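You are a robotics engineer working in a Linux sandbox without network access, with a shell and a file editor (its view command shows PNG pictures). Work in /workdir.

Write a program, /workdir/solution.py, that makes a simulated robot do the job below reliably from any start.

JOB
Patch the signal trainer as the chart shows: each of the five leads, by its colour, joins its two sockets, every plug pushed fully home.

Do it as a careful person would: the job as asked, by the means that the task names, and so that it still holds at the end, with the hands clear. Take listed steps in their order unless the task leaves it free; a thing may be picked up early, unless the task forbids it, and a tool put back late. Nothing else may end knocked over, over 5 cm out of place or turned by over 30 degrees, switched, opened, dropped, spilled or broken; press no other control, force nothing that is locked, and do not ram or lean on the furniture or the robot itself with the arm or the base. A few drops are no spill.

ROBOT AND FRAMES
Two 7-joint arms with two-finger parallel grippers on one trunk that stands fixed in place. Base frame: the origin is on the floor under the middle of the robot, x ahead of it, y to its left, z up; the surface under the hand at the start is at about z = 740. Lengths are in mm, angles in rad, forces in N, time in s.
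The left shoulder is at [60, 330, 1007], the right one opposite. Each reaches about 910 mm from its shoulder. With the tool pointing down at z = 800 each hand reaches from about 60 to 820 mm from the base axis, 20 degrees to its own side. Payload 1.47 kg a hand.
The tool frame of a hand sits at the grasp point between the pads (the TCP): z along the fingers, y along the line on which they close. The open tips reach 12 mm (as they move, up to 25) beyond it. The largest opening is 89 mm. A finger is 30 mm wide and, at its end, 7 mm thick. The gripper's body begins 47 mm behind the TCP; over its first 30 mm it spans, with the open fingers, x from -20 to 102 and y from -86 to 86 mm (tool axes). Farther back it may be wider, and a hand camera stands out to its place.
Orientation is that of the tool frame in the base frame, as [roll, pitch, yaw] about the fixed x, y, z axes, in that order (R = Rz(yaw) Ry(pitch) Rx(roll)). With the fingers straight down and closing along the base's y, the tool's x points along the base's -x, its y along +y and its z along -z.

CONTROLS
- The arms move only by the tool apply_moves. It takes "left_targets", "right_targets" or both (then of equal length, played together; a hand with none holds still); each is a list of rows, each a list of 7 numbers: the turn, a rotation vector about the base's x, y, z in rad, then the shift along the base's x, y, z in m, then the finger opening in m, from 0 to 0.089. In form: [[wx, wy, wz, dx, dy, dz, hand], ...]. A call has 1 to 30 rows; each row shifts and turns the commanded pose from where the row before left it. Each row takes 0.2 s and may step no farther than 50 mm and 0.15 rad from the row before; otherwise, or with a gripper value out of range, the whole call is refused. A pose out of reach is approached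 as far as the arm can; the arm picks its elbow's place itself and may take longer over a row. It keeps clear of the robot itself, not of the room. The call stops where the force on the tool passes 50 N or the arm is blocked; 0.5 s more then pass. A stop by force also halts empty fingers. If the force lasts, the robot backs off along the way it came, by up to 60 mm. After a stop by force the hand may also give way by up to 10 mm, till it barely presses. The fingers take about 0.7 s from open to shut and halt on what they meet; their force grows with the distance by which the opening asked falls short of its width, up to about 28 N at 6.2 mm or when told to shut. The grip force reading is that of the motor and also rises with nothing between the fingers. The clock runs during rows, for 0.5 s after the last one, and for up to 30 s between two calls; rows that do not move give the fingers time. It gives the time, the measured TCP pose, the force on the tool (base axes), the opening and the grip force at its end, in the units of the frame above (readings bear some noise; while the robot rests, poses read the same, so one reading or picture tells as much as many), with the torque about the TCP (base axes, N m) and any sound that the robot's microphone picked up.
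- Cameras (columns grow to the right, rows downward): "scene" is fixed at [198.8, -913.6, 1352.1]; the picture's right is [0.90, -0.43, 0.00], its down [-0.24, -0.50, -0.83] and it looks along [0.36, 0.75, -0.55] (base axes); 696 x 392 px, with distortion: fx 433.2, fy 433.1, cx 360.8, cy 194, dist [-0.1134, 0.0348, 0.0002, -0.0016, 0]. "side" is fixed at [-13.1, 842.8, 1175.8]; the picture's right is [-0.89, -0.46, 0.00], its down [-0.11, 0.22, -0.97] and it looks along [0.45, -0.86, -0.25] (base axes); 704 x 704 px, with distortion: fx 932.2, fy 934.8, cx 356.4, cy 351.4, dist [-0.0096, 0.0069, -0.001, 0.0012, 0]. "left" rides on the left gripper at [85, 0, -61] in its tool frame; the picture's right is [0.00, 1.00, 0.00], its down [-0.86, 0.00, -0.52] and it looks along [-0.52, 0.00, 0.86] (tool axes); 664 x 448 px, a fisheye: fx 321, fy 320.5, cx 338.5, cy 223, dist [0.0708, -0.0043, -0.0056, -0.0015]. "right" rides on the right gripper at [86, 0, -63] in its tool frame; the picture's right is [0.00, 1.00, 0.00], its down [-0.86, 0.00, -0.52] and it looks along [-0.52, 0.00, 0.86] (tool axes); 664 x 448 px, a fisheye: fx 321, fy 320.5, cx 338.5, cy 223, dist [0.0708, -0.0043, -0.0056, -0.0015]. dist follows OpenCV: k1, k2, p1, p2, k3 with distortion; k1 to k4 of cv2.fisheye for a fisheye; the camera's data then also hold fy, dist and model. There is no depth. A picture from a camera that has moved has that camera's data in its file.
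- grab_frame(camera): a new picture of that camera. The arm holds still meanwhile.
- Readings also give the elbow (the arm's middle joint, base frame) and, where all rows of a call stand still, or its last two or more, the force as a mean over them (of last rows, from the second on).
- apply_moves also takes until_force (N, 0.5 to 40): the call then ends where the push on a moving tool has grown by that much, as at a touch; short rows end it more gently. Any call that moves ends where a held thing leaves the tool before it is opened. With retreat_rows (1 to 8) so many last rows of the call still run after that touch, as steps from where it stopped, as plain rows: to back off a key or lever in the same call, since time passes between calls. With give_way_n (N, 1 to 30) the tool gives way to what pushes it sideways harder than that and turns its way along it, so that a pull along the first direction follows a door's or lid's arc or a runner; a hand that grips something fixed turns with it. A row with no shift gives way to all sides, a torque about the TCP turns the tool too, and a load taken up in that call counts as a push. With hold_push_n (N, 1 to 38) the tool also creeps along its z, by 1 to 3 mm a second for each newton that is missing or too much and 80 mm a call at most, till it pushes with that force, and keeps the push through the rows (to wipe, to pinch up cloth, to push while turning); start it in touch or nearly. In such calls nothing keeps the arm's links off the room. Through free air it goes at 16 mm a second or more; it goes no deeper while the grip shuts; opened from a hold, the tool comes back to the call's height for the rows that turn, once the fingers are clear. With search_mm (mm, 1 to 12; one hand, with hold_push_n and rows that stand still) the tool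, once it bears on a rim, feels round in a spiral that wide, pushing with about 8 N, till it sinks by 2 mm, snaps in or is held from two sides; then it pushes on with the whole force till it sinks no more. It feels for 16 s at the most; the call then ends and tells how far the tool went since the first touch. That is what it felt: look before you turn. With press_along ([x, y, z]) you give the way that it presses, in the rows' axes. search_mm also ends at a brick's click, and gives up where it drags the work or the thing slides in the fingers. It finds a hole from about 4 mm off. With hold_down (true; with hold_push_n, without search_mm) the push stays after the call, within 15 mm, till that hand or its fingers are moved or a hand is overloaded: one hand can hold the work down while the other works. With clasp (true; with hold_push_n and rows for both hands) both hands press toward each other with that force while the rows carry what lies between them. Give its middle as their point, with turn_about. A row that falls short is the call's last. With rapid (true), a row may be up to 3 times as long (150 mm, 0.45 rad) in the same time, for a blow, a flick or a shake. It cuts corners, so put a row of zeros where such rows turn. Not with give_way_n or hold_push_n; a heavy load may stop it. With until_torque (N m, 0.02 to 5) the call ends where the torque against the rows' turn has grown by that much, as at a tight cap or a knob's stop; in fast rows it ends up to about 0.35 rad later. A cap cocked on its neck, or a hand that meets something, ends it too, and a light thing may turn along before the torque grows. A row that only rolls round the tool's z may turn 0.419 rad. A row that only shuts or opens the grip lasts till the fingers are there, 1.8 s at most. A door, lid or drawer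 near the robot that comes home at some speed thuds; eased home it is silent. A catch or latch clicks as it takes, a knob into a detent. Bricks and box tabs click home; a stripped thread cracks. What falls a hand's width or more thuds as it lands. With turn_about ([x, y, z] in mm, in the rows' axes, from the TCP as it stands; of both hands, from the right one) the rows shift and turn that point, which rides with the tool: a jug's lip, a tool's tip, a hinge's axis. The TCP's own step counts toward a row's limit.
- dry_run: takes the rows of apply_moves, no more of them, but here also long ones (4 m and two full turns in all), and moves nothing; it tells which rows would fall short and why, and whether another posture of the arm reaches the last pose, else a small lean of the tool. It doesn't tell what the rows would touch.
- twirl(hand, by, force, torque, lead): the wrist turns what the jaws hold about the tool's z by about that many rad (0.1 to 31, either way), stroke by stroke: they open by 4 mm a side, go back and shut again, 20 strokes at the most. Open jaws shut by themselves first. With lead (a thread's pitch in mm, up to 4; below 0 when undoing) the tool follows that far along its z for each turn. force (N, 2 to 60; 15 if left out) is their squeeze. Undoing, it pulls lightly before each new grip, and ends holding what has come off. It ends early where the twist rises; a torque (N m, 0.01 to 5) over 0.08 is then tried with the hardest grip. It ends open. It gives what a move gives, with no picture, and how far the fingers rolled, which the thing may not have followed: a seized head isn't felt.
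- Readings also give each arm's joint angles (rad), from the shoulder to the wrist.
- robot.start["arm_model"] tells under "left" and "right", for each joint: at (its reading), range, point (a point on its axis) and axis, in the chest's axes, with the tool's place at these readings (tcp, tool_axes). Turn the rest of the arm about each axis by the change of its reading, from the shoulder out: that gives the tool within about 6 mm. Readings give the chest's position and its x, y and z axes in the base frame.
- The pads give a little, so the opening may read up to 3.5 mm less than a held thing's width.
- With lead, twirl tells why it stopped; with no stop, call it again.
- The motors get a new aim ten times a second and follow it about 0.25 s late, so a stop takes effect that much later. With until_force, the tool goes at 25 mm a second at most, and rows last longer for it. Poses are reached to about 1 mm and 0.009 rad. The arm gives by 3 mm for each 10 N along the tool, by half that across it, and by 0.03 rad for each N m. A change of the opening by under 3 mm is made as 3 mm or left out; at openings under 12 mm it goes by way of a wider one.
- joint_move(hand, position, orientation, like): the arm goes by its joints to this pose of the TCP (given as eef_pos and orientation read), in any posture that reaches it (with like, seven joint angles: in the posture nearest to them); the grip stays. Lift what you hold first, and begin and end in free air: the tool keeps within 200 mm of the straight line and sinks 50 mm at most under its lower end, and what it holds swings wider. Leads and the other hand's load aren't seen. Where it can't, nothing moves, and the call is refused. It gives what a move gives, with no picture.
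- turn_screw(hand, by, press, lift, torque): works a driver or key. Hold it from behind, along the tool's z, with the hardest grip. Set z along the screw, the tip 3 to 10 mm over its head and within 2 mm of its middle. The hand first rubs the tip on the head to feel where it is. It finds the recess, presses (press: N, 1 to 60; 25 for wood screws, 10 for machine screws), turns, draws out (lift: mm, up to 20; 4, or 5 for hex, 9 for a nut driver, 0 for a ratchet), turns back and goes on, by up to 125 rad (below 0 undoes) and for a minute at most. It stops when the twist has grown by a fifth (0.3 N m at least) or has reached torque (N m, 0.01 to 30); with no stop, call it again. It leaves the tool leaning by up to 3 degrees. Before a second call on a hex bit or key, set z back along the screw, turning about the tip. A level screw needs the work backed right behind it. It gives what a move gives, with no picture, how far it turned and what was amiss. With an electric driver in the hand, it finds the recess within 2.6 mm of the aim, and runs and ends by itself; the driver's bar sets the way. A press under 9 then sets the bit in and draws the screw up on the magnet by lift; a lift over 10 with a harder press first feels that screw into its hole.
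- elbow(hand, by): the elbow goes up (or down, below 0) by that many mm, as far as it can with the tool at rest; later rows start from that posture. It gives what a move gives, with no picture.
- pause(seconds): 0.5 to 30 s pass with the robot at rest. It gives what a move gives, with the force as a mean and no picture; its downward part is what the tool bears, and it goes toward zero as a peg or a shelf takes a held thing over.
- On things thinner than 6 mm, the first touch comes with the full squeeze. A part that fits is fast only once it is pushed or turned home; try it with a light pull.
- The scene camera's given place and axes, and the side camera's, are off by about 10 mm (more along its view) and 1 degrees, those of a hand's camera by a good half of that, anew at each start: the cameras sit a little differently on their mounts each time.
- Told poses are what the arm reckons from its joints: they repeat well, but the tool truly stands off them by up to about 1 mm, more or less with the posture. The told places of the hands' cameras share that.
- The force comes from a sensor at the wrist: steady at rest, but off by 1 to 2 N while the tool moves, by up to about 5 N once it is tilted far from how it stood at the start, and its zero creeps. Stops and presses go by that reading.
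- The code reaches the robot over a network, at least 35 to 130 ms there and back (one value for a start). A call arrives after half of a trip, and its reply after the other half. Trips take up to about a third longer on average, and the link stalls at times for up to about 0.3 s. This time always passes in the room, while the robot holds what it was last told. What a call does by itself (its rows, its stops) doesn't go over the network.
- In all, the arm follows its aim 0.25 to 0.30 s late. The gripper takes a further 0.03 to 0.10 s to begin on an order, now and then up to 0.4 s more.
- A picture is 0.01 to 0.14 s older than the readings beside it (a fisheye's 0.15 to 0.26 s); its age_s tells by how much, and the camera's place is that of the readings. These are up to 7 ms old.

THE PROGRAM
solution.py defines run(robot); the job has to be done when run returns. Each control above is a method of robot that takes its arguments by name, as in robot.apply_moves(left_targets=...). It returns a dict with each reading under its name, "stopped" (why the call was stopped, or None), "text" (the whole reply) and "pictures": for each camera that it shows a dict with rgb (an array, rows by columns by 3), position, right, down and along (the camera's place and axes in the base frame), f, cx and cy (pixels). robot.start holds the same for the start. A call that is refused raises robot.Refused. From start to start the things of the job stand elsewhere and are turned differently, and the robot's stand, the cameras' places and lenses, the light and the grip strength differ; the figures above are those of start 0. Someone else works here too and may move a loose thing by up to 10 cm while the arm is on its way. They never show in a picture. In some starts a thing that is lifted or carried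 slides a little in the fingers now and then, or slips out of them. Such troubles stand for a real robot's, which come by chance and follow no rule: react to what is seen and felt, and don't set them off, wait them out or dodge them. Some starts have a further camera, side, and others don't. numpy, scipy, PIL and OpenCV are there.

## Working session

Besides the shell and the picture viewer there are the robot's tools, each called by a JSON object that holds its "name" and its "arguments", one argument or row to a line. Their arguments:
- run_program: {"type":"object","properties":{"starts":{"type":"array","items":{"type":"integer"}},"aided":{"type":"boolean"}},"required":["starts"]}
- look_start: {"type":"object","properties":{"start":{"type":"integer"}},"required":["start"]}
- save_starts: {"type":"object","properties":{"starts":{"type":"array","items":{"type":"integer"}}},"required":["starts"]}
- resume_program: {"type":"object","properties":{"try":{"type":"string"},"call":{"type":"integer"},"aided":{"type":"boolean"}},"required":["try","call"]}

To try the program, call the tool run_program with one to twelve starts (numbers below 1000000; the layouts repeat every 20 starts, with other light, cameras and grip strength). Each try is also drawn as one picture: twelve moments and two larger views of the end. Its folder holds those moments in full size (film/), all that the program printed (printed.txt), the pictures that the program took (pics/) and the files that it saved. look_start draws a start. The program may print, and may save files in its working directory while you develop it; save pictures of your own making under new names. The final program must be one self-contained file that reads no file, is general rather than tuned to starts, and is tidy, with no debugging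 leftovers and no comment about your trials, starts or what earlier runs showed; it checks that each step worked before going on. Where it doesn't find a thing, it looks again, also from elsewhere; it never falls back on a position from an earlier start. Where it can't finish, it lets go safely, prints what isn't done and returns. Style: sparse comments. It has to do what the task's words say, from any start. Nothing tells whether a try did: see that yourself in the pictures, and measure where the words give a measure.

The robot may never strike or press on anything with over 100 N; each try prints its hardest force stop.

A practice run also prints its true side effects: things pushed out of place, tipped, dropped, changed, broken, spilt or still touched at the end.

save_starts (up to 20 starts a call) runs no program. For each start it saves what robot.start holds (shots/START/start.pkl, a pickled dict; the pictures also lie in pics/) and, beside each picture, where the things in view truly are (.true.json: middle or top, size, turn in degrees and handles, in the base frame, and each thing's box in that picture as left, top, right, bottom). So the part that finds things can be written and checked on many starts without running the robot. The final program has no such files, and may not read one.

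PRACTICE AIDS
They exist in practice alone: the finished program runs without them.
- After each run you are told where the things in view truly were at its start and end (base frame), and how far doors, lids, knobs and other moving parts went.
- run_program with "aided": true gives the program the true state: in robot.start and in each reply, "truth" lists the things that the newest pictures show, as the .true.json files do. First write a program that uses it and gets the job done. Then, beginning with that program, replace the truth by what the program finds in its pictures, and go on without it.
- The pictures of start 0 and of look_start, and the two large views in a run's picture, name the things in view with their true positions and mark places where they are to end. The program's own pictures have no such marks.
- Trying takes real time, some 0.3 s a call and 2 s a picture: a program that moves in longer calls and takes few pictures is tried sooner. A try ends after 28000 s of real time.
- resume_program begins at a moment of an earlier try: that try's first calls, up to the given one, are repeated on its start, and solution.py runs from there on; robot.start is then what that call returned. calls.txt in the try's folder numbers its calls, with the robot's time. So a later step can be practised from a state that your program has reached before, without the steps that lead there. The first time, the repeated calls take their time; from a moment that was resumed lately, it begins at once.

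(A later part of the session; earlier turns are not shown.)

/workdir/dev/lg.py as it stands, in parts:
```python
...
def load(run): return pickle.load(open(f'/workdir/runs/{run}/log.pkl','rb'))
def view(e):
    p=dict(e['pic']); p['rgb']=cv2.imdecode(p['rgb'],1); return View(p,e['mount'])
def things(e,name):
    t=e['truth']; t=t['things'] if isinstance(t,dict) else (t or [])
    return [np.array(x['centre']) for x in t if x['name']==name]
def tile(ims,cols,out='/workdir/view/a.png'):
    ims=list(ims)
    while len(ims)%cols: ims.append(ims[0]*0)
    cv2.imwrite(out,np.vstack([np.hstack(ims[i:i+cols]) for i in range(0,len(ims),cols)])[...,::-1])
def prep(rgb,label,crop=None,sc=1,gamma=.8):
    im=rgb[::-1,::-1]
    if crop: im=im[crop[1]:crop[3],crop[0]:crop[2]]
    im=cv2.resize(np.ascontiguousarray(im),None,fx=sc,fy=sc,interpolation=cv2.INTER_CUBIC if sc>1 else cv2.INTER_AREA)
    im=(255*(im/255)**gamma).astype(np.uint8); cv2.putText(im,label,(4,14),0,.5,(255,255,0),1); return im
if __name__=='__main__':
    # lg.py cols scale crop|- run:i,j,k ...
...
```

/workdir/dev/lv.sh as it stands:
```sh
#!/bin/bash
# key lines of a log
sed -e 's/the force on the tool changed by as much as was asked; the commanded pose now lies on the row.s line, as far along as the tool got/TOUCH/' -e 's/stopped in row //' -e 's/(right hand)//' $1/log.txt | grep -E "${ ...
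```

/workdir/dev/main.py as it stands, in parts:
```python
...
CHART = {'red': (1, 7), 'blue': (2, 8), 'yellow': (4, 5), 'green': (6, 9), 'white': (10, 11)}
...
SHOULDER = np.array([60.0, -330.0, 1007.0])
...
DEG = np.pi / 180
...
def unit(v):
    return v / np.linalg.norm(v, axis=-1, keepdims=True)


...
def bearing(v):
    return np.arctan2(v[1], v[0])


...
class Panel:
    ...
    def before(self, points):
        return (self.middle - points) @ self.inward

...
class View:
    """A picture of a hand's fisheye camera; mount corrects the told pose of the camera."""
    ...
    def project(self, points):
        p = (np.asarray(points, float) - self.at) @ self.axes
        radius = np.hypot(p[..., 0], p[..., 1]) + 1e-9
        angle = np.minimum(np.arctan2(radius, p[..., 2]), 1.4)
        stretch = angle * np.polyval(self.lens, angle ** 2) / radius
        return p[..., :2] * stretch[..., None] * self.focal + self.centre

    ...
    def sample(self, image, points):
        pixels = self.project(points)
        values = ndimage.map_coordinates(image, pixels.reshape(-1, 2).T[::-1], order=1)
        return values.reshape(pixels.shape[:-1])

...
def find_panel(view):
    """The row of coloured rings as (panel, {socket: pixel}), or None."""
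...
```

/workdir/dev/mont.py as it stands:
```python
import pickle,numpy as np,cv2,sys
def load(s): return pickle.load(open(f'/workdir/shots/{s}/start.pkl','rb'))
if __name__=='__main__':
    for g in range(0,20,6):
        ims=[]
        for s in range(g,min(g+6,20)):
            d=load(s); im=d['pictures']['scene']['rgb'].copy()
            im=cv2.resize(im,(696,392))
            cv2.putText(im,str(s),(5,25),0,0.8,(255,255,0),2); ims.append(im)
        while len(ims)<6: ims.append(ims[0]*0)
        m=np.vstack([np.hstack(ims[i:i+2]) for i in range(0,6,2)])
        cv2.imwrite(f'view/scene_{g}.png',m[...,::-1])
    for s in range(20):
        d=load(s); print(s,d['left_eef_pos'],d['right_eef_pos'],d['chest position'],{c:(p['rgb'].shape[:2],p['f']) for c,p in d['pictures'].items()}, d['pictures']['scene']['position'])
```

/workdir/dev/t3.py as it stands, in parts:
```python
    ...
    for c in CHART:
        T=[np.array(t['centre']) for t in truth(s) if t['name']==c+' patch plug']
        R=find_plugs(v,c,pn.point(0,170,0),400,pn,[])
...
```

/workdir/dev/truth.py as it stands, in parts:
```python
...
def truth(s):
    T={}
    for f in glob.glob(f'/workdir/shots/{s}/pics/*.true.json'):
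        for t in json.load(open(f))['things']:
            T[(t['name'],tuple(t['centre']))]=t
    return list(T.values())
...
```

View /workdir/start0/pics/000_scene.png

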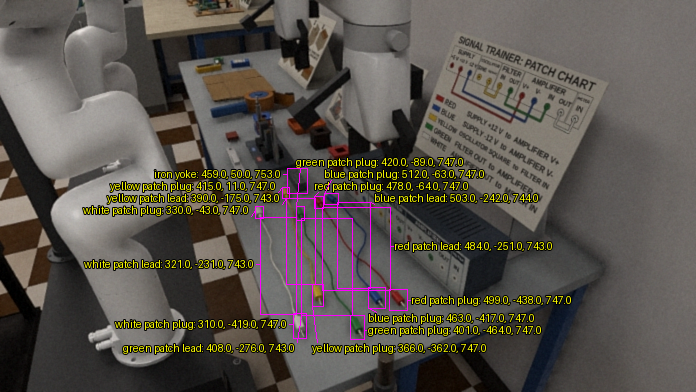

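```bash
cd /workdir; ls runs/011_start13 runs/011_start13/film | head -40; dev/lv.sh runs/011_start13 | head -90
```

```text
runs/011_start13:
calls.txt
film
film.png
log.pkl
log.txt
pics
printed.txt
solution.py

runs/011_start13/film:
00_0s.png
01_27s.png
02_52s.png
03_75s.png
04_102s.png
05_130s.png
06_181s.png
07_228s.png
08_291s.png
09_366s.png
10_453s.png
11_552s.png
< calibrate = True [ 571.7 -199.3  785.8] -0.33 [ 6.8 -8.2 -7.6] 
> patch_one  red[ 491. -452.  747.]@-90/0.94 7
< pick = Grip(sq=True,turn=0,lean=0,w=24,z=766.6,held=[-7.6 -0.  19.3])  
#34 t55 r n11 [ 552.9 -251.2  805.6] F [-14.5   0.3   6.3] w 14.4 J [-0.1  0.3 -2.9]  heard: snap
< insert = True  
< standing_proud 7 = -1.00  
> patch_one  red[ 539.  -104.2  747. ]@21/0.65 1
< pick = Grip(sq=False,turn=0,lean=0,w=20,z=766.6,held=[-7.3 -0.  23.4])  
< free_spot = red[ 424.8 -103.2  747. ]@17/0.00  
> patch_one  red[ 426.8 -103.4  747. ]@36/0.84 1
< pick = Grip(sq=False,turn=0,lean=0,w=24,z=766.6,held=[-8.4 -0.  20.3])  
< free_spot = red[ 426.9 -143.   747. ]@37/0.00  
> patch_one  red[ 427.3 -143.   747. ]@38/0.84 1
< pick = Grip(sq=False,turn=0,lean=0,w=24,z=766.6,held=[-7.7 -0.  20.6])  
< free_spot = red[ 427.5 -102.9  747. ]@37/0.00  
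> patch_one  red[ 427.5 -102.5  747. ]@37/0.83 1
< pick = Grip(sq=False,turn=0,lean=0,w=24,z=766.6,held=[-8.8 -0.  19.3])  
< free_spot = red[411.9 -78.2 747. ]@68/0.00  
> patch_one  red[408.8 -85.6 747. ]@79/0.81 1
< pick = Grip(sq=True,turn=0,lean=0,w=24,z=766.6,held=[-8.3  0.  19.9])  
#121 t216 r n3 [541.6 -40.9 810. ] F [-8.1 -0.2  0.9] w 14.4 J [ 0.7 -0.2 -2.7] {'hold_push_n': 9, 'search_mm': 5} the right tool went since the first touch: [3.9, -0.6, 5.4] | 3 : it sank a
< insert = False  
< free_spot = red[ 433.1 -133.5  747. ]@77/0.00  
> patch_one  red[ 434.  -162.1  747. ]@145/0.87 1
< pick = Grip(sq=False,turn=0,lean=0,w=20,z=766.6,held=[-7.7  0.  22.8])  
< free_spot = red[ 415.9 -217.3  747. ]@144/0.00  
> patch_one  red[ 417.2 -217.1  747. ]@164/0.68 1
< pick = Grip(sq=False,turn=0,lean=0,w=24,z=769.9,held=[-4.4 -0.  23.1])  
< free_spot = red[ 413.9 -255.8  747. ]@162/0.00  
> patch_one  red[612.5 203.9 747. ]@84/0.72 1
< pick = None  
> patch_one  red[ 415.2 -252.3  747. ]@-179/0.73 1
< pick = Grip(sq=False,turn=0,lean=0,w=24,z=769.9,held=[-4.4  0.  22.5])  
< free_spot = red[ 411.4 -289.7  747. ]@131/0.00  
> patch_one  red[613.1 204.6 747. ]@84/0.79 1
< pick = None  
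> patch_one  red[ 434.1 -300.2  747. ]@-90/0.70 1
#199 t372 r n3 [ 432.5 -294.4  773.9] F [0.2 0.2 1.4] w 16.8 J [ 1.8 -1.7 -0.8]  3 : the held thing left the tool; the commanded pose is now the measured one
< pick = Grip(sq=False,turn=0,lean=0,w=24,z=769.9,held=[-5.5 -0.  26.9])  
< free_spot = red[ 488.3 -315.9  747. ]@-84/0.00  
#201 t374 r n4 [ 458.3 -303.1  884.6] F [ 1.6  1.7 -2.8] w 14.8 J [ 1.5 -1.4 -1. ]  2 : the held thing left the tool; the commanded pose is now the measured one
> patch_one  red[ 470.4 -324.8  747. ]@-44/0.84 1
< pick = Grip(sq=False,turn=0,lean=0,w=24,z=769.9,held=[-4.6 -0.  26.1])  
< free_spot = red[ 405.5 -299.7  747. ]@-70/0.00  
> patch_one  red[ 406.3 -299.3  747. ]@-74/0.84 1
< pick = Grip(sq=False,turn=0,lean=0,w=24,z=766.6,held=[-7.8  0.  19.3])  
< free_spot = red[ 413.5 -259.3  747. ]@-69/0.00  
> patch_one  red[ 415.2 -258.8  747. ]@-75/0.86 1
< pick = Grip(sq=False,turn=0,lean=0,w=24,z=766.6,held=[-8.9  0.  19.8])  
< free_spot = red[ 430.5 -210.9  747. ]@-98/0.00  
> patch_one  red[ 431.7 -210.3  747. ]@-104/0.84 1
< pick = Grip(sq=False,turn=0,lean=0,w=24,z=766.6,held=[-7.7  0.  19.6])  
< free_spot = red[ 398.2 -210.6  747. ]@-94/0.00  
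> patch_one  red[ 402.9 -206.1  747. ]@-98/0.84 1
< pick = Grip(sq=False,turn=0,lean=0,w=24,z=769.9,held=[-3.7  0.  22.8])  
< free_spot = red[ 435.2 -166.   747. ]@-97/0.00  
> patch_one  red[ 434.  -165.7  747. ]@-97/0.86 1
< pick = Grip(sq=False,turn=0,lean=0,w=24,z=769.9,held=[-3.6 -0.  23.4])  
< free_spot = red[ 402.4 -190.   747. ]@-96/0.00  
```

```bash
cd /workdir/dev; sed -n 405,450p main.py; python3 lg.py 3 0.7 - 011_start13:7,8,9,10,21,22
```

```text
        return True

    def shift(self, by, step=40.0, rest=1, **options):
        count = max(1, int(np.ceil(np.linalg.norm(by) / step)))
        return self.play([self.row(shift=by / count)] * count + [self.row()] * rest, **options)

    def move(self, at, axes, spin=0.0, rest=2, **options):
        """Goes straight to a pose; spin says which way round the hand turns about the vertical."""
        spun = Rotation.from_rotvec(spin * UP)
        rest_turn = (spun.inv() * Rotation.from_matrix(axes @ self.axes.T)).as_rotvec()
        shift = at - self.at
        count = int(np.ceil(max(np.linalg.norm(shift) / 40, (abs(spin) + np.linalg.norm(rest_turn)) / 0.14, 1)))
        share = np.linspace(0, 1, count + 1)[:, None]
        path = Rotation.from_rotvec(share * spin * UP) * Rotation.from_rotvec(share * rest_turn)
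        rows = [self.row(turn, shift / count) for turn in (path[1:] * path[:-1].inv()).as_rotvec()]
        return self.play(rows + [self.row()] * rest, **options) and np.linalg.norm(at - self.at) < 4

    def spin_to(self, at, yaw):
        """The turn toward yaw that keeps the last joint within its range."""
        azimuth = bearing(at - SHOULDER)
        joint = wrap(np.pi + azimuth - yaw)
        if joint * self.joints[6] < 0 and abs(joint) > np.pi - 12 * DEG:
            joint += 2 * np.pi * np.sign(self.joints[6])
        rough = self.joints[6] - joint + azimuth - bearing(self.at - self.elbow)
        return rough + wrap(yaw - self.yaw - rough)

    def travel(self, at, axes):
        return self.move(at, axes, self.spin_to(at, bearing(-axes[:, 0])))

    def rise(self):
        if self.at[2] < TRAVEL_Z - 5:
            self.shift(-self.axes[:, 2] * (TRAVEL_Z - self.at[2]) / -self.axes[2, 2], rest=0)

    def grip(self, opening):
        if opening != self.opening:
            self.opening = opening
            self.play([self.row()] * 3)

    def look(self):
        return View(self.robot.grab_frame(camera=self.side)['pictures'][self.side], self.mount)


class Grip:
    """A way to take a plug off the table; only a square one holds it well enough to plug it in."""

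    def __init__(self, plug, turn=0.0, lean=0.0, opening=24.0, back=8.0, lift=1.5, aside=0.0):
```

View /workdir/view/a.png

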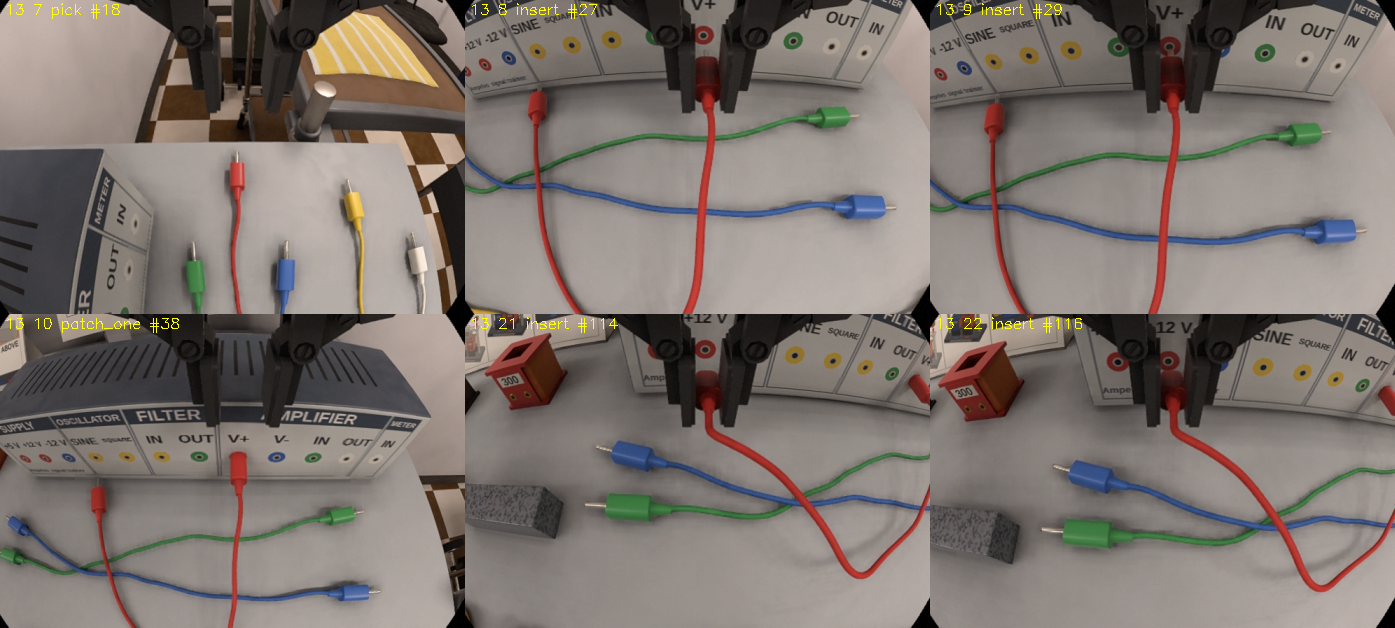

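```bash
cd /workdir/dev; cat > ih0.py <<'E'
from lg import *
ims=[]
for run in ['011_start13','011_start10','011_start0','011_start7']:
    L=load(run); ids=[i for i,e in enumerate(L) if e['tag']=='insert'][::2]
    for i in ids:
        ims.append(prep(cv2.imdecode(L[i]['pic']['rgb'],1),f"{run[-2:]} {i}",(300,50,390,190),2.2,.55))
print(len(ims)); tile(ims,8)
E
python3 ih0.py
```

```text
22
```

View /workdir/view/a.png

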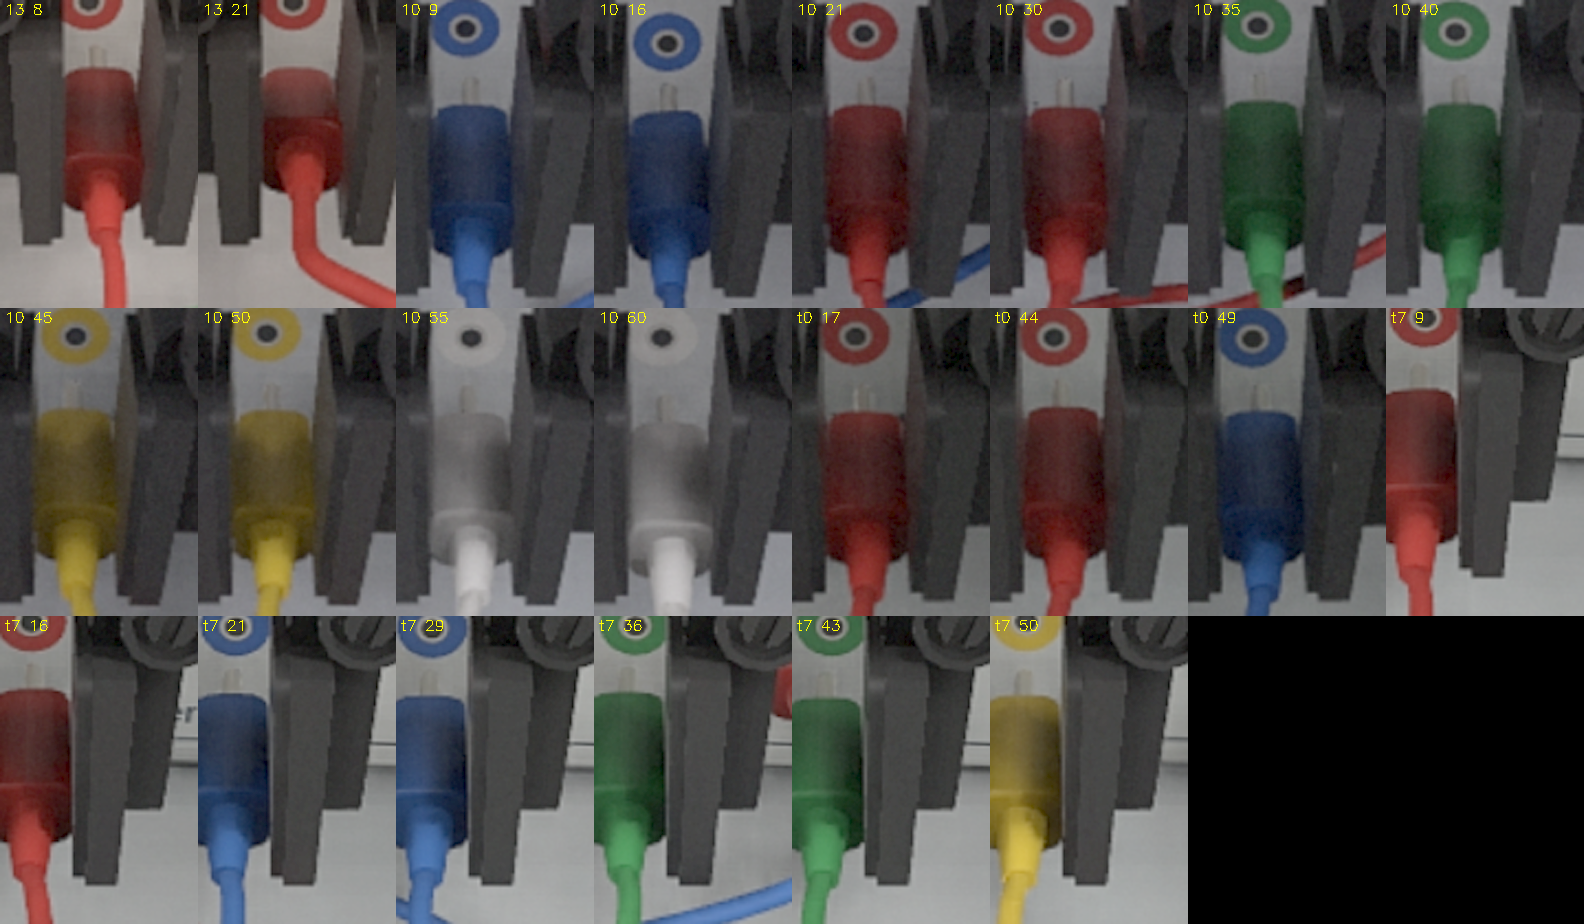

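```bash
cd /workdir/dev; python3 lg.py 3 0.8 - 011_start10:survey; python3 - <<'E'
import pickle
s=pickle.load(open('/workdir/shots/0/start.pkl','rb'))
m=s['arm_model']['right']
print(m.keys() if isinstance(m,dict) else len(m))
print(m)
E
```

```text
dict_keys(['at', 'range', 'point', 'axis', 'slides', 'tcp', 'tool_axes'])
{'at': [-1.13743, -0.36617, 0.60441, 2.00067, 0.20682, 1.44915, 2.55062], 'range': [[-3.05433, 3.05433], [-2.02458, 2.05949], [-3.05433, 3.05433], [-0.05236, 3.15905], [-3.05433, 3.05433], [-1.65806, 3.10669], [-3.05433, 3.05433]], 'point': [[60.0, -330.0, 0.0], [60.0, -330.0, 0.0], [16.0, -234.8, 273.6], [60.0, -258.9, 289.0], [358.9, -440.0, 322.8], [358.9, -440.0, 322.8], [422.1, -482.2, 225.8]], 'axis': [[0.0, 0.0, 1.0], [0.9076, 0.4199, 0.0], [-0.1503, 0.3249, 0.9337], [0.524, 0.8271, -0.2034], [0.8248, -0.5523, -0.1213], [0.5565, 0.8309, 0.0005], [0.0003, 0.0004, -1.0]], 'slides': [False, False, False, False, False, False, False], 'tcp': [422.1, -482.2, 76.0], 'tool_axes': [[-1.0, -0.0008, -0.0003], [-0.0008, 1.0, 0.0004], [0.0003, 0.0004, -1.0]]}
```

View /workdir/view/a.png

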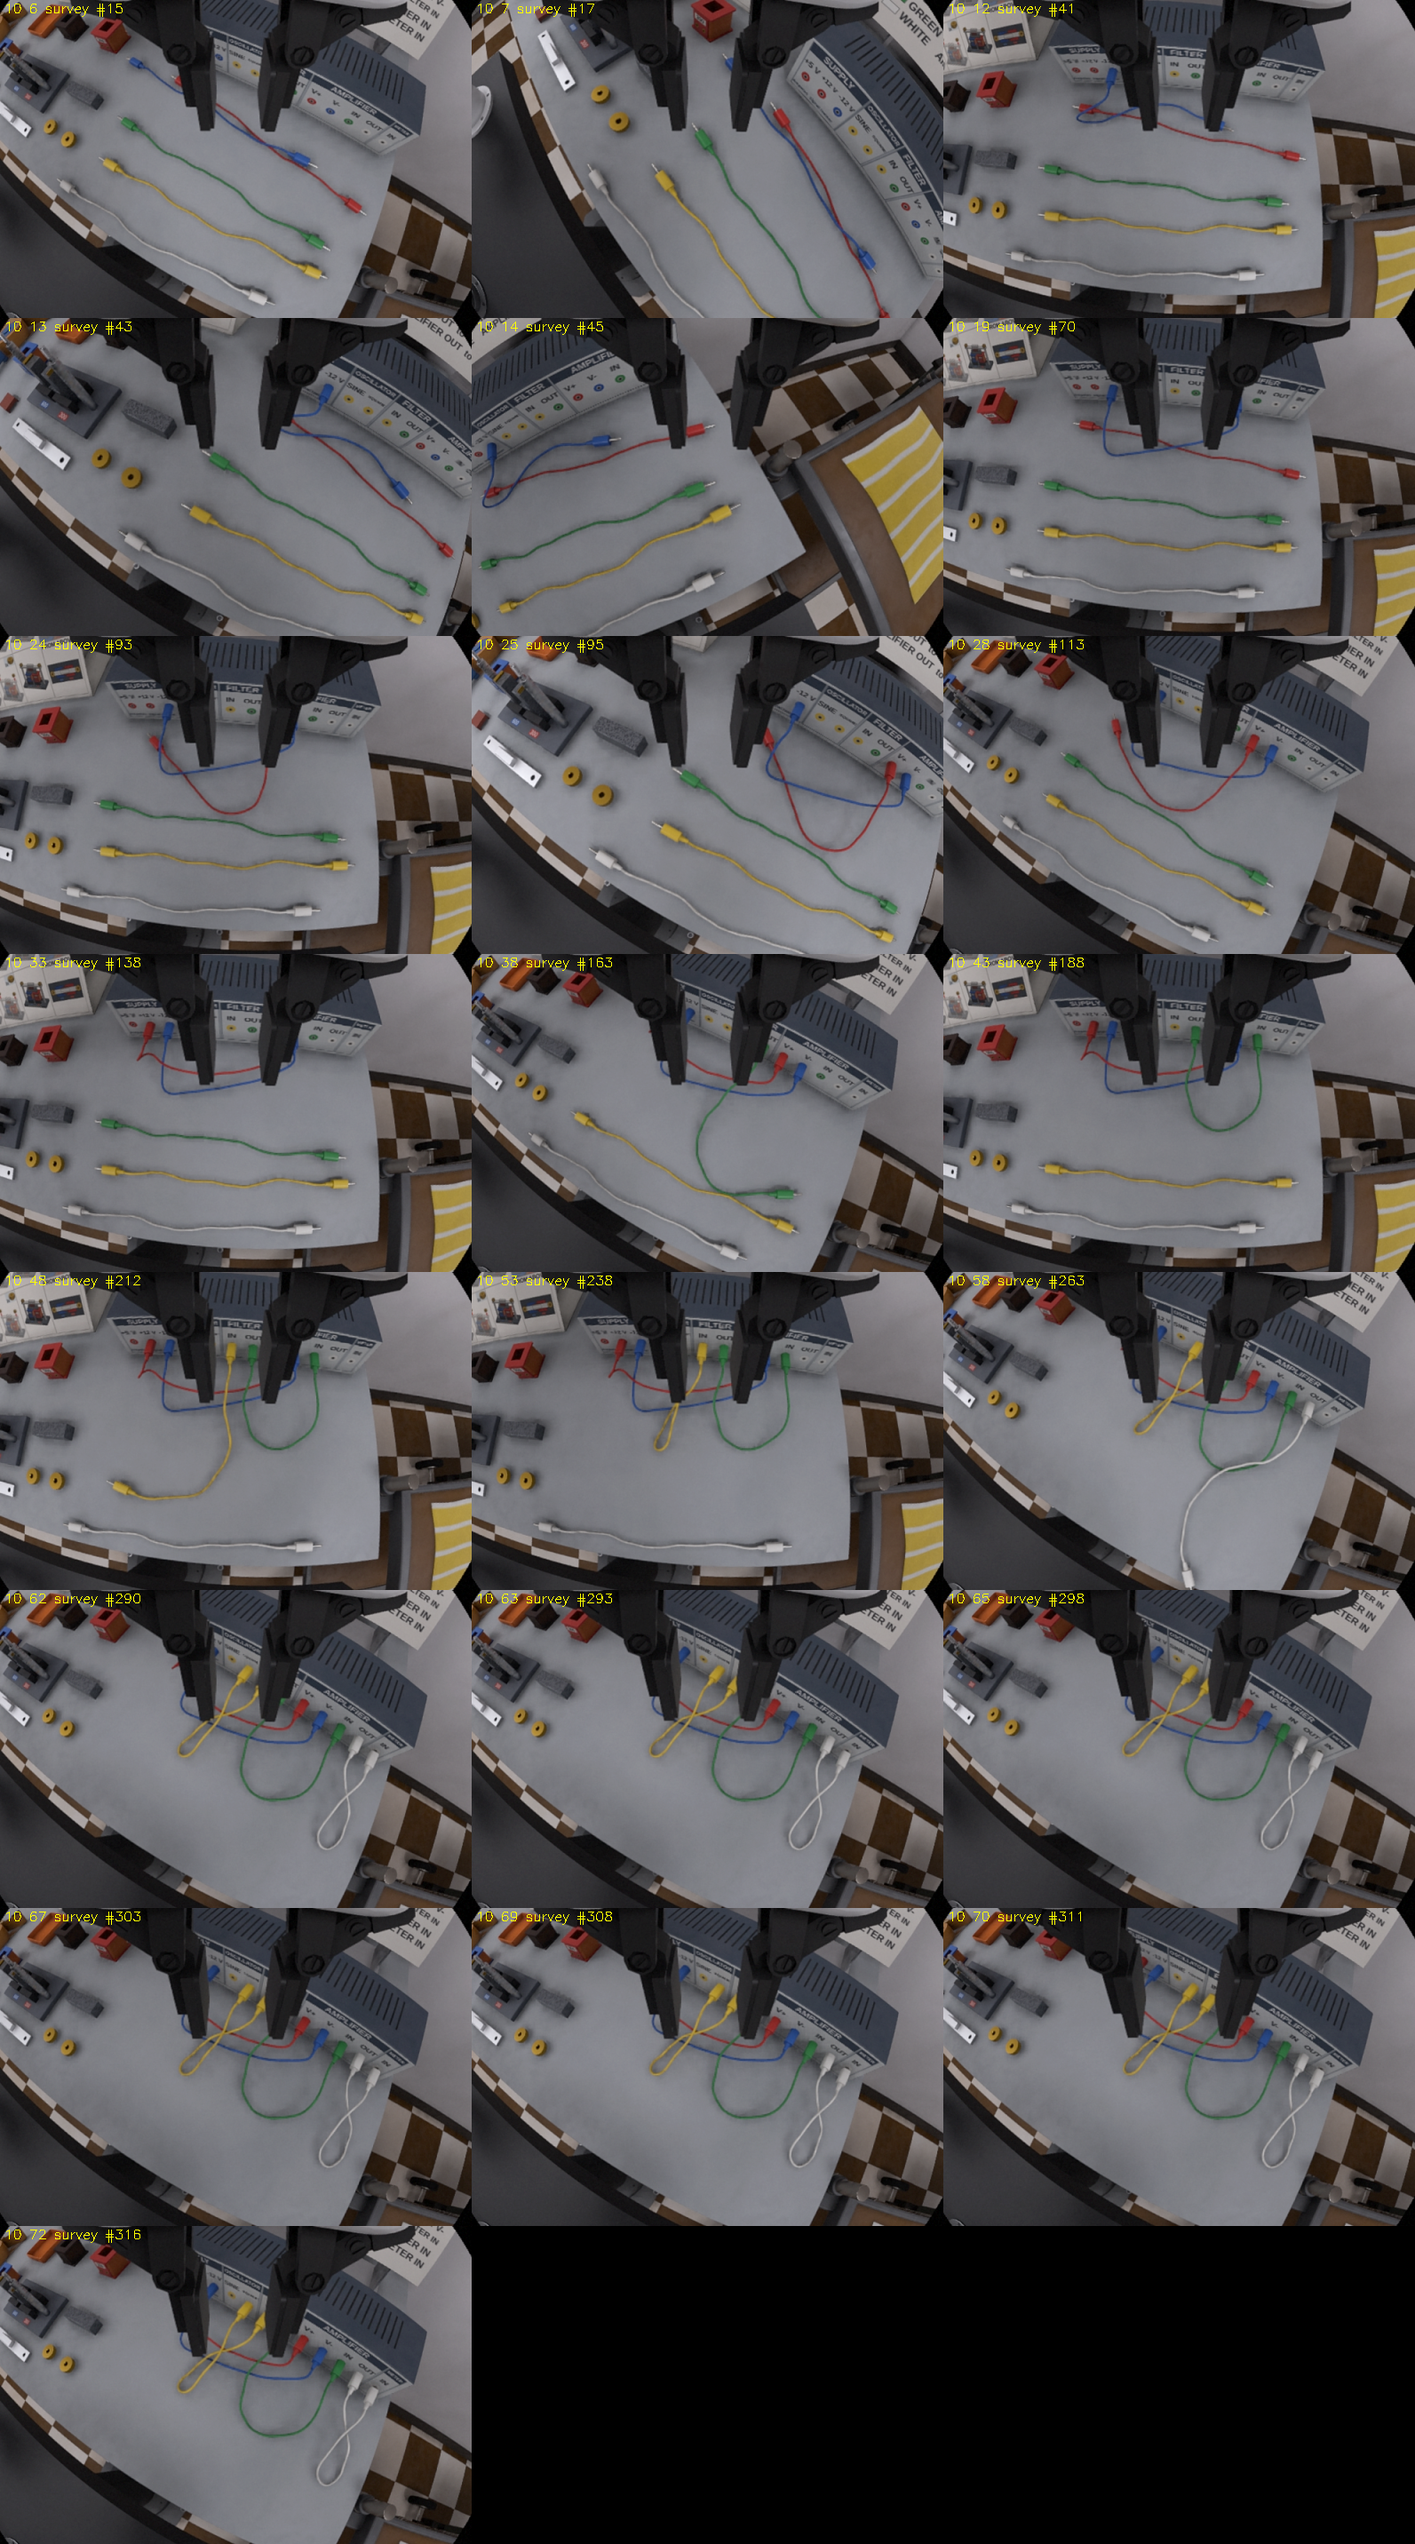

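```bash
cd /workdir/dev; grep -n -A14 "PIC 60 insert" ../runs/011_start10/log.txt | cut -c1-200; python3 - <<'E'
from lg import *
L=load('011_start10')
for i in (59,60,61,62,63,72):
    print(i,L[i]['tag'],things(L[i],'white patch plug'),[ (x['centre'],x.get('turn')) for x in (L[i]['truth']['things'] if isinstance(L[i]['truth'],dict) else L[i]['truth']) if 'trainer' in x['name']])
from mont import load as ld; from truth import truth
for s in range(20):
    v=View(ld(s)['pictures']['right'],np.zeros(6)); pn=find_panel(v)[0]
    az=[round(np.degrees(bearing(pn.sockets[k]-21*pn.inward-SHOULDER)-pn.yaw)) for k in (1,5,7,8,9,10,11)]
    P={c:sorted([np.array(t['centre']) for t in truth(s) if t['name']==c+' patch plug'],key=lambda p:-p[1]) for c in CHART}
    print(s,pn.middle[:2].round(),round(np.degrees(pn.yaw)),az,' '.join(c[0]+str([(round(pn.before(p)),round((p-pn.middle)@pn.left)) for p in P[c]]).replace(' ','') for c in sorted(P,key=lambda c:np.mean([pn.before(p) for p in P[c]]))))
E
```

```text
437:     #274 PIC 60 insert
438-     < track_panel = [11] [ 566.4 -245.7  785.5] -2.06  
439-     #275 t464 r n4 [ 515.4 -436.   806. ] F [ 0.   0.2 -0.2] w 14.4 J [ 0.7 -1.   2.6]  
440-     #276 PIC 61 insert
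441-     < track_panel = [11] [ 566.4 -245.7  785.5] -2.06  
442-     #277 t465 r n2 [ 519.8 -437.4  805.3] F [-0.3  0.1 -0.3] w 14.4 J [ 0.7 -1.   2.6]  
443-     #278 t466 r n2 [ 519.2 -436.2  805.9] F [-0.1  0.  -0.1] w 14.4 J [ 0.7 -1.   2.6]  
444-     #279 t467 r n2 [ 519.4 -436.   804.9] F [-0.3  0.  -0.1] w 14.4 J [ 0.7 -1.   2.6]  
445-     #280 t469 r n8 [ 528.3 -436.9  805.2] F [-3.8  1.4  1.7] w 14.4 J [ 0.7 -0.9  2.6] {'until_force': 7} 
446-     #281 t472 r n10 [ 536.9 -437.4  805.6] F [-18.8   3.7   9.3] w 14.4 J [ 0.7 -0.9  2.6]  
447-     #282 t473 r n2 [ 536.7 -437.3  805.2] F [-2.8  1.1  0.9] w 14.4 J [ 0.7 -0.9  2.6]  
448-   < insert = False  
449-   #283 t474 r n2 [ 537.1 -433.3  877. ] F [  4.3   4.9 -15.8] w 14.8 J [ 0.8 -1.1  2.7]  
450-   > set_down  Grip(sq=True,turn=0,lean=0,w=24,z=766.6,held=[-8.  -0.  19.4])
451-     < free_spot = white[ 254.8 -346.6  747. ]@-139/0.00  
59 pick [array([ 551., -403.,  786.]), array([ 231., -347.,  747.])] []
60 insert [array([ 551., -403.,  786.]), array([ 508., -437.,  785.])] [([622.0, -248.0, 795.0], None)]
61 insert [array([ 551., -403.,  786.]), array([ 523., -437.,  787.])] [([622.0, -248.0, 795.0], None)]
62 survey [array([ 516., -399.,  786.]), array([ 505., -432.,  785.])] [([601.0, -251.0, 795.0], None)]
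63 survey [array([ 516., -399.,  786.]), array([ 505., -432.,  785.])] [([601.0, -251.0, 795.0], None)]
72 survey [array([ 516., -399.,  786.]), array([ 505., -432.,  785.])] [([601.0, -251.0, 795.0], None)]
0 [ 568. -285.] 8 [15, -1, -9, -13, -17, -20, -24] b[(26,228),(122,-116)] r[(60,231),(89,-142)] g[(121,214),(189,-155)] y[(113,314),(211,-49)] w[(204,272),(274,-98)]
1 [ 565. -196.] 5 [27, 12, 4, 0, -4, -8, -12] r[(37,159),(75,-215)] b[(97,176),(130,-198)] g[(143,170),(175,-204)] y[(178,169),(210,-205)] w[(218,246),(240,-130)]
2 [ 705. -202.] -8 [32, 22, 16, 13, 9, 6, 3] r[(95,143),(50,-231)] b[(163,157),(133,-218)] g[(216,130),(162,-242)] y[(253,124),(198,-248)] w[(295,121),(239,-251)]
3 [ 679. -245.] 4 [18, 6, -1, -4, -8, -11, -14] r[(-5,282),(100,-79)] b[(102,190),(110,-187)] g[(156,232),(185,-142)] y[(234,316),(203,-58)] w[(245,232),(286,-142)]
4 [ 549. -185.] -4 [36, 23, 15, 11, 7, 3, -2] r[(61,203),(83,-172)] b[(165,176),(141,-198)] g[(197,174),(179,-201)] y[(232,151),(210,-224)] w[(267,124),(284,-252)]
5 [ 623. -197.] 0 [28, 16, 9, 5, 1, -3, -6] r[(40,235),(82,-138)] b[(70,119),(126,-253)] g[(218,162),(207,-213)] y[(250,155),(250,-221)] w[(323,204),(295,-171)]
6 [ 584. -234.] -10 [36, 23, 16, 12, 8, 4, -1] r[(85,207),(22,-164)] b[(133,207),(59,-161)] g[(156,167),(89,-203)] y[(207,206),(132,-162)] w[(254,167),(159,-196)]
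7 [ 569. -342.] 6 [11, -5, -13, -17, -21, -24, -28] r[(66,229),(64,-147)] b[(97,262),(129,-112)] g[(143,218),(177,-157)] y[(175,219),(213,-155)] w[(232,287),(269,-87)]
8 [ 665. -305.] -1 [18, 5, -2, -5, -9, -12, -15] r[(47,254),(59,-122)] b[(61,180),(159,-180)] g[(152,127),(117,-231)] y[(245,159),(238,-217)] w[(281,179),(289,-196)]
9 [ 659. -218.] 5 [20, 7, 1, -3, -6, -10, -13] r[(64,178),(72,-198)] b[(95,205),(123,-170)] g[(128,213),(165,-161)] y[(169,192),(203,-183)] w[(225,210),(274,-162)]
10 [ 569. -249.] -3 [29, 14, 6, 2, -2, -6, -10] b[(64,292),(86,-82)] r[(62,175),(111,-198)] g[(179,214),(194,-163)] y[(256,195),(237,-181)] w[(336,251),(310,-124)]
11 [ 678. -193.] -4 [30, 19, 12, 9, 6, 2, -1] r[(59,191),(60,-185)] b[(104,170),(108,-205)] g[(163,149),(148,-227)] y[(221,139),(194,-236)] w[(285,172),(263,-204)]
12 [ 602. -268.] 1 [22, 8, 0, -4, -8, -11, -15] r[(19,188),(25,-188)] b[(130,238),(104,-136)] g[(186,243),(186,-133)] y[(228,252),(236,-124)] w[(262,257),(277,-119)]
13 [ 579. -215.] 0 [29, 15, 7, 3, -1, -5, -9] r[(18,123),(87,-240)] g[(111,223),(50,-144)] b[(73,226),(127,-145)] y[(206,172),(205,-204)] w[(275,238),(273,-138)]
14 [ 610. -251.] -2 [26, 12, 5, 1, -3, -7, -11] b[(135,248),(79,-118)] r[(93,306),(126,-57)] g[(183,225),(183,-150)] y[(242,203),(232,-173)] w[(301,267),(302,-108)]
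15 [ 715. -238.] 2 [19, 8, 1, -2, -5, -8, -11] b[(82,234),(113,-138)] r[(124,118),(78,-255)] g[(176,171),(200,-204)] y[(236,155),(250,-220)] w[(310,175),(321,-201)]
16 [ 641. -364.] -3 [15, 1, -6, -9, -13, -16, -19] b[(9,180),(77,-188)] r[(56,263),(98,-111)] g[(153,227),(163,-149)] y[(229,211),(211,-164)] w[(267,212),(259,-164)]
17 [ 535. -266.] -6 [31, 16, 8, 3, -1, -6, -10] r[(101,246),(74,-129)] b[(152,124),(71,-243)] g[(192,155),(153,-219)] y[(231,176),(188,-197)] w[(309,260),(268,-114)]
18 [ 607. -212.] 1 [26, 13, 5, 2, -2, -6, -10] b[(73,232),(48,-142)] r[(97,139),(115,-237)] y[(152,201),(147,-175)] g[(187,178),(183,-197)] w[(277,185),(297,-191)]
19 [ 571. -211.] 8 [22, 7, -1, -5, -9, -13, -16] r[(15,282),(79,-89)] b[(27,139),(88,-232)] g[(114,196),(170,-176)] y[(172,195),(225,-177)] w[(236,221),(261,-155)]
```

```bash
cd /workdir/dev; cat > ih1.py <<'E'
from lg import *
import glob,os,re,time
def cases():
    for d in sorted(glob.glob('../runs/01[12]_*')):
        run=os.path.basename(d); L=load(run); held=None; H={}
        for l in open(d+'/log.txt'):
            m=re.search(r'< pick = .*held=\[(.*?)\]',l)
            if m: held=np.array(m.group(1).split(),float)
            m2=re.search(r'> pick +(\w+)',l)
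            if m2: col=m2.group(1)
            m=re.search(r'PIC (\d+) (\w+)',l)
            if m and held is not None: H[int(m.group(1))]=(held,col)
        ids=[i for i,e in enumerate(L) if e['tag']=='insert'][::2] if run[2]=='1' else [min(H)]
        for i in ids: yield run,i,L[i],*H[i]
def edges(h):
    across=np.linspace(-3,3,7); a=np.linspace(-50,50,7)*DEG; b=np.array([-60,-50,-40,-30,30,40,50,60])*DEG
    one=np.ones(7); up=np.tile([0,0,1.],(7,1))
    arc=np.stack([0*a,np.sin(a),np.cos(a)],1); low=np.stack([0*b,np.sin(b),-np.cos(b)],1)
    return [(np.stack([12.3*one,across,h*one],1),up),(np.stack([-12.3*one,across,h*one],1),up),
            ([-12.5,0,0]+4.6*arc,arc),(np.stack([-12.3+0*b,3.8*np.sign(b),(3.3-h)+0*b],1)+3.3*low,low)]
def fit(v,at,axes,held,width):
    lg_=np.log(v.image+0.05); c0=at+axes@held; ray=unit(c0-v.at); side=unit(np.cross(ray,-axes[:,1]))
    side*=np.sign(side[2]); base=axes@np.diag([-1,1,-1.])
    S=np.arange(-9,9.01,.15); T=np.arange(-30,30.1,1.0)*DEG
    R=base@Rotation.from_euler('y',-T[:,None]).as_matrix()
    tot=0; parts=[]
    for p,n in edges(width/2-0.1):
        def col(q):
            w=c0+S[:,None,None,None]*side+np.einsum('tij,pj->tpi',R,q)[None]
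            return np.stack([v.sample(lg_[...,c],w).mean(-1) for c in range(3)],-1)
        d=np.linalg.norm(col(p+.6*n)-col(p-.6*n),axis=-1); parts.append(d); tot=tot+np.sqrt(d)
    i,j=np.unravel_index(tot.argmax(),tot.shape)
    far=(np.abs(S-S[i])[:,None]>1.2)|(np.abs(T-T[j])[None]>5*DEG)
    return S[i],T[j]/DEG,tot[i,j],tot[far].max(),[p[i,j] for p in parts],c0+S[i]*side,R[j]
if __name__=='__main__':
  ims=[]
  for run,i,e,held,col in cases():
    v=view(e); s,t,sc,sc2,parts,c,R=fit(v,e['at'],e['axes'],held,e['width'])
    print(run[2:],i,col,held,e['width'],'s %.1f t %.0f  %.2f/%.2f'%(s,t,sc,sc2),(np.array(parts)*100).round())
    px=v.project(c).astype(int); x0,y0=px[0]-32,px[1]-62; im=cv2.resize(v.rgb[y0:y0+115,x0:x0+64],None,fx=3,fy=3,interpolation=cv2.INTER_CUBIC); im=(255*(im/255)**.55).astype(np.uint8)
    for p,n in edges(e['width']/2-.1)+[(np.array([[29,0,0],[-26,0,0]]),0)]:
        for q in (v.project(c+p@R.T)-[x0,y0]+.5)*3: cv2.circle(im,tuple(q.astype(int)),1,(0,255,255),-1)
    ims.append(np.ascontiguousarray(im[::-1,::-1]))
  tile([ims[k] for k in (0,1,2,4,6,8,10,11,12,15,17,19,22,24,26,28)],8)
E
python3 ih1.py
```

```text
1_start0 17 red [-8.8  0.  20.2] 14.7 s 0.3 t -4  3.06/2.89 [125.   5.  14. 182.]
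1_start0 44 red [-8.2  0.  19.2] 14.4 s 0.9 t -4  3.20/2.87 [157.   3.  17. 187.]
1_start0 49 blue [-7.9  0.  20.2] 14.4 s 1.1 t -3  3.18/2.91 [122.  12.  11. 195.]
1_start10 9 blue [-7.5  0.  19.8] 14.4 s 0.9 t -2  3.20/3.17 [134.  10.  10. 198.]
1_start10 16 blue [-7.5  0.  22.1] 15.2 s 1.7 t -5  3.25/2.96 [136.   5.  16. 209.]
1_start10 21 red [-7.9 -0.  20. ] 14.4 s 0.6 t -3  3.26/3.11 [146.  13.  13. 176.]
1_start10 30 red [-7.8  0.  19.7] 14.4 s 0.3 t -2  3.18/2.97 [140.  13.  11. 173.]
1_start10 35 green [-8.7  0.  19.2] 14.4 s 0.2 t -3  3.29/3.16 [141.   6.  18. 208.]
1_start10 40 green [-8.6 -0.  19.9] 14.4 s 0.3 t -3  3.11/2.93 [123.  11.  11. 180.]
1_start10 45 yellow [-8.   0.  19.1] 14.4 s 0.5 t 5  2.83/2.71 [49. 30. 40. 89.]
1_start10 50 yellow [-8.8  0.  19.5] 14.4 s 0.2 t -3  2.90/2.87 [ 89.  11.  19. 142.]
1_start10 55 white [-8.   0.  19.4] 14.4 s -7.9 t -30  2.28/2.22 [10. 30. 46. 56.]
1_start10 60 white [-8.  -0.  19.4] 14.4 s -2.4 t 6  2.58/2.33 [18. 25. 52. 86.]
1_start13 8 red [-7.6 -0.  19.3] 14.4 s 0.5 t -3  3.30/3.28 [139.   7.  24. 186.]
1_start13 21 red [-8.3  0.  19.9] 14.4 s 2.3 t -15  3.54/3.09 [120.  64.  13. 166.]
1_start7 9 red [-7.9 -0.  19.8] 14.8 s -0.3 t -3  3.47/3.29 [153.   8.  38. 179.]
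1_start7 16 red [-7.9  0.  19.1] 14.3 s 0.9 t -2  3.30/3.12 [161.   9.  20. 164.]
1_start7 21 blue [-7.9 -0.  19.8] 14.3 s 0.5 t 4  3.36/3.27 [148.  31.  37.  96.]
1_start7 29 blue [-8.2  0.  19.6] 14.3 s -0.6 t 4  3.38/3.32 [124.  59.  38.  77.]
1_start7 36 green [-8.1  0.  19.4] 14.3 s 0.5 t -2  3.19/3.12 [132.   6.  19. 186.]
1_start7 43 green [-7.7 -0.  19.8] 14.3 s 0.0 t 4  3.14/3.06 [105.  46.  40.  65.]
1_start7 50 yellow [-7.8 -0.  19.1] 14.3 s -0.4 t 5  3.05/2.89 [82. 38. 57. 61.]
2_start1 9 yellow [-7.8 -0.  19.1] 14.3 s 0.8 t 1  2.80/2.73 [79. 36. 20. 73.]
2_start10 9 yellow [-8.3  0.  19.8] 14.4 s 0.0 t 2  2.80/2.66 [86. 31. 14. 88.]
2_start12 8 yellow [-9.1 -0.  19.8] 14.3 s -0.3 t 6  2.62/2.61 [55. 27. 37. 57.]
2_start16 8 yellow [-8.4  0.  19.6] 14.4 s 0.9 t 9  2.84/2.76 [ 40.  29.  41. 106.]
2_start19 9 yellow [-8.4 -0.  20.2] 14.3 s 0.0 t 1  2.68/2.52 [55. 37. 31. 59.]
2_start3 9 yellow [-8.4  0.  20. ] 14.3 s 2.3 t 8  3.36/3.08 [ 45.  51.  58. 148.]
2_start4 10 yellow [-8.8  0.  20. ] 14.4 s 1.2 t 11  2.82/2.79 [ 46.  17.  47. 107.]
2_start6 9 yellow [-8.4  0.  19.1] 14.4 s -0.4 t 0  3.01/2.86 [105.  21.  17. 123.]
```

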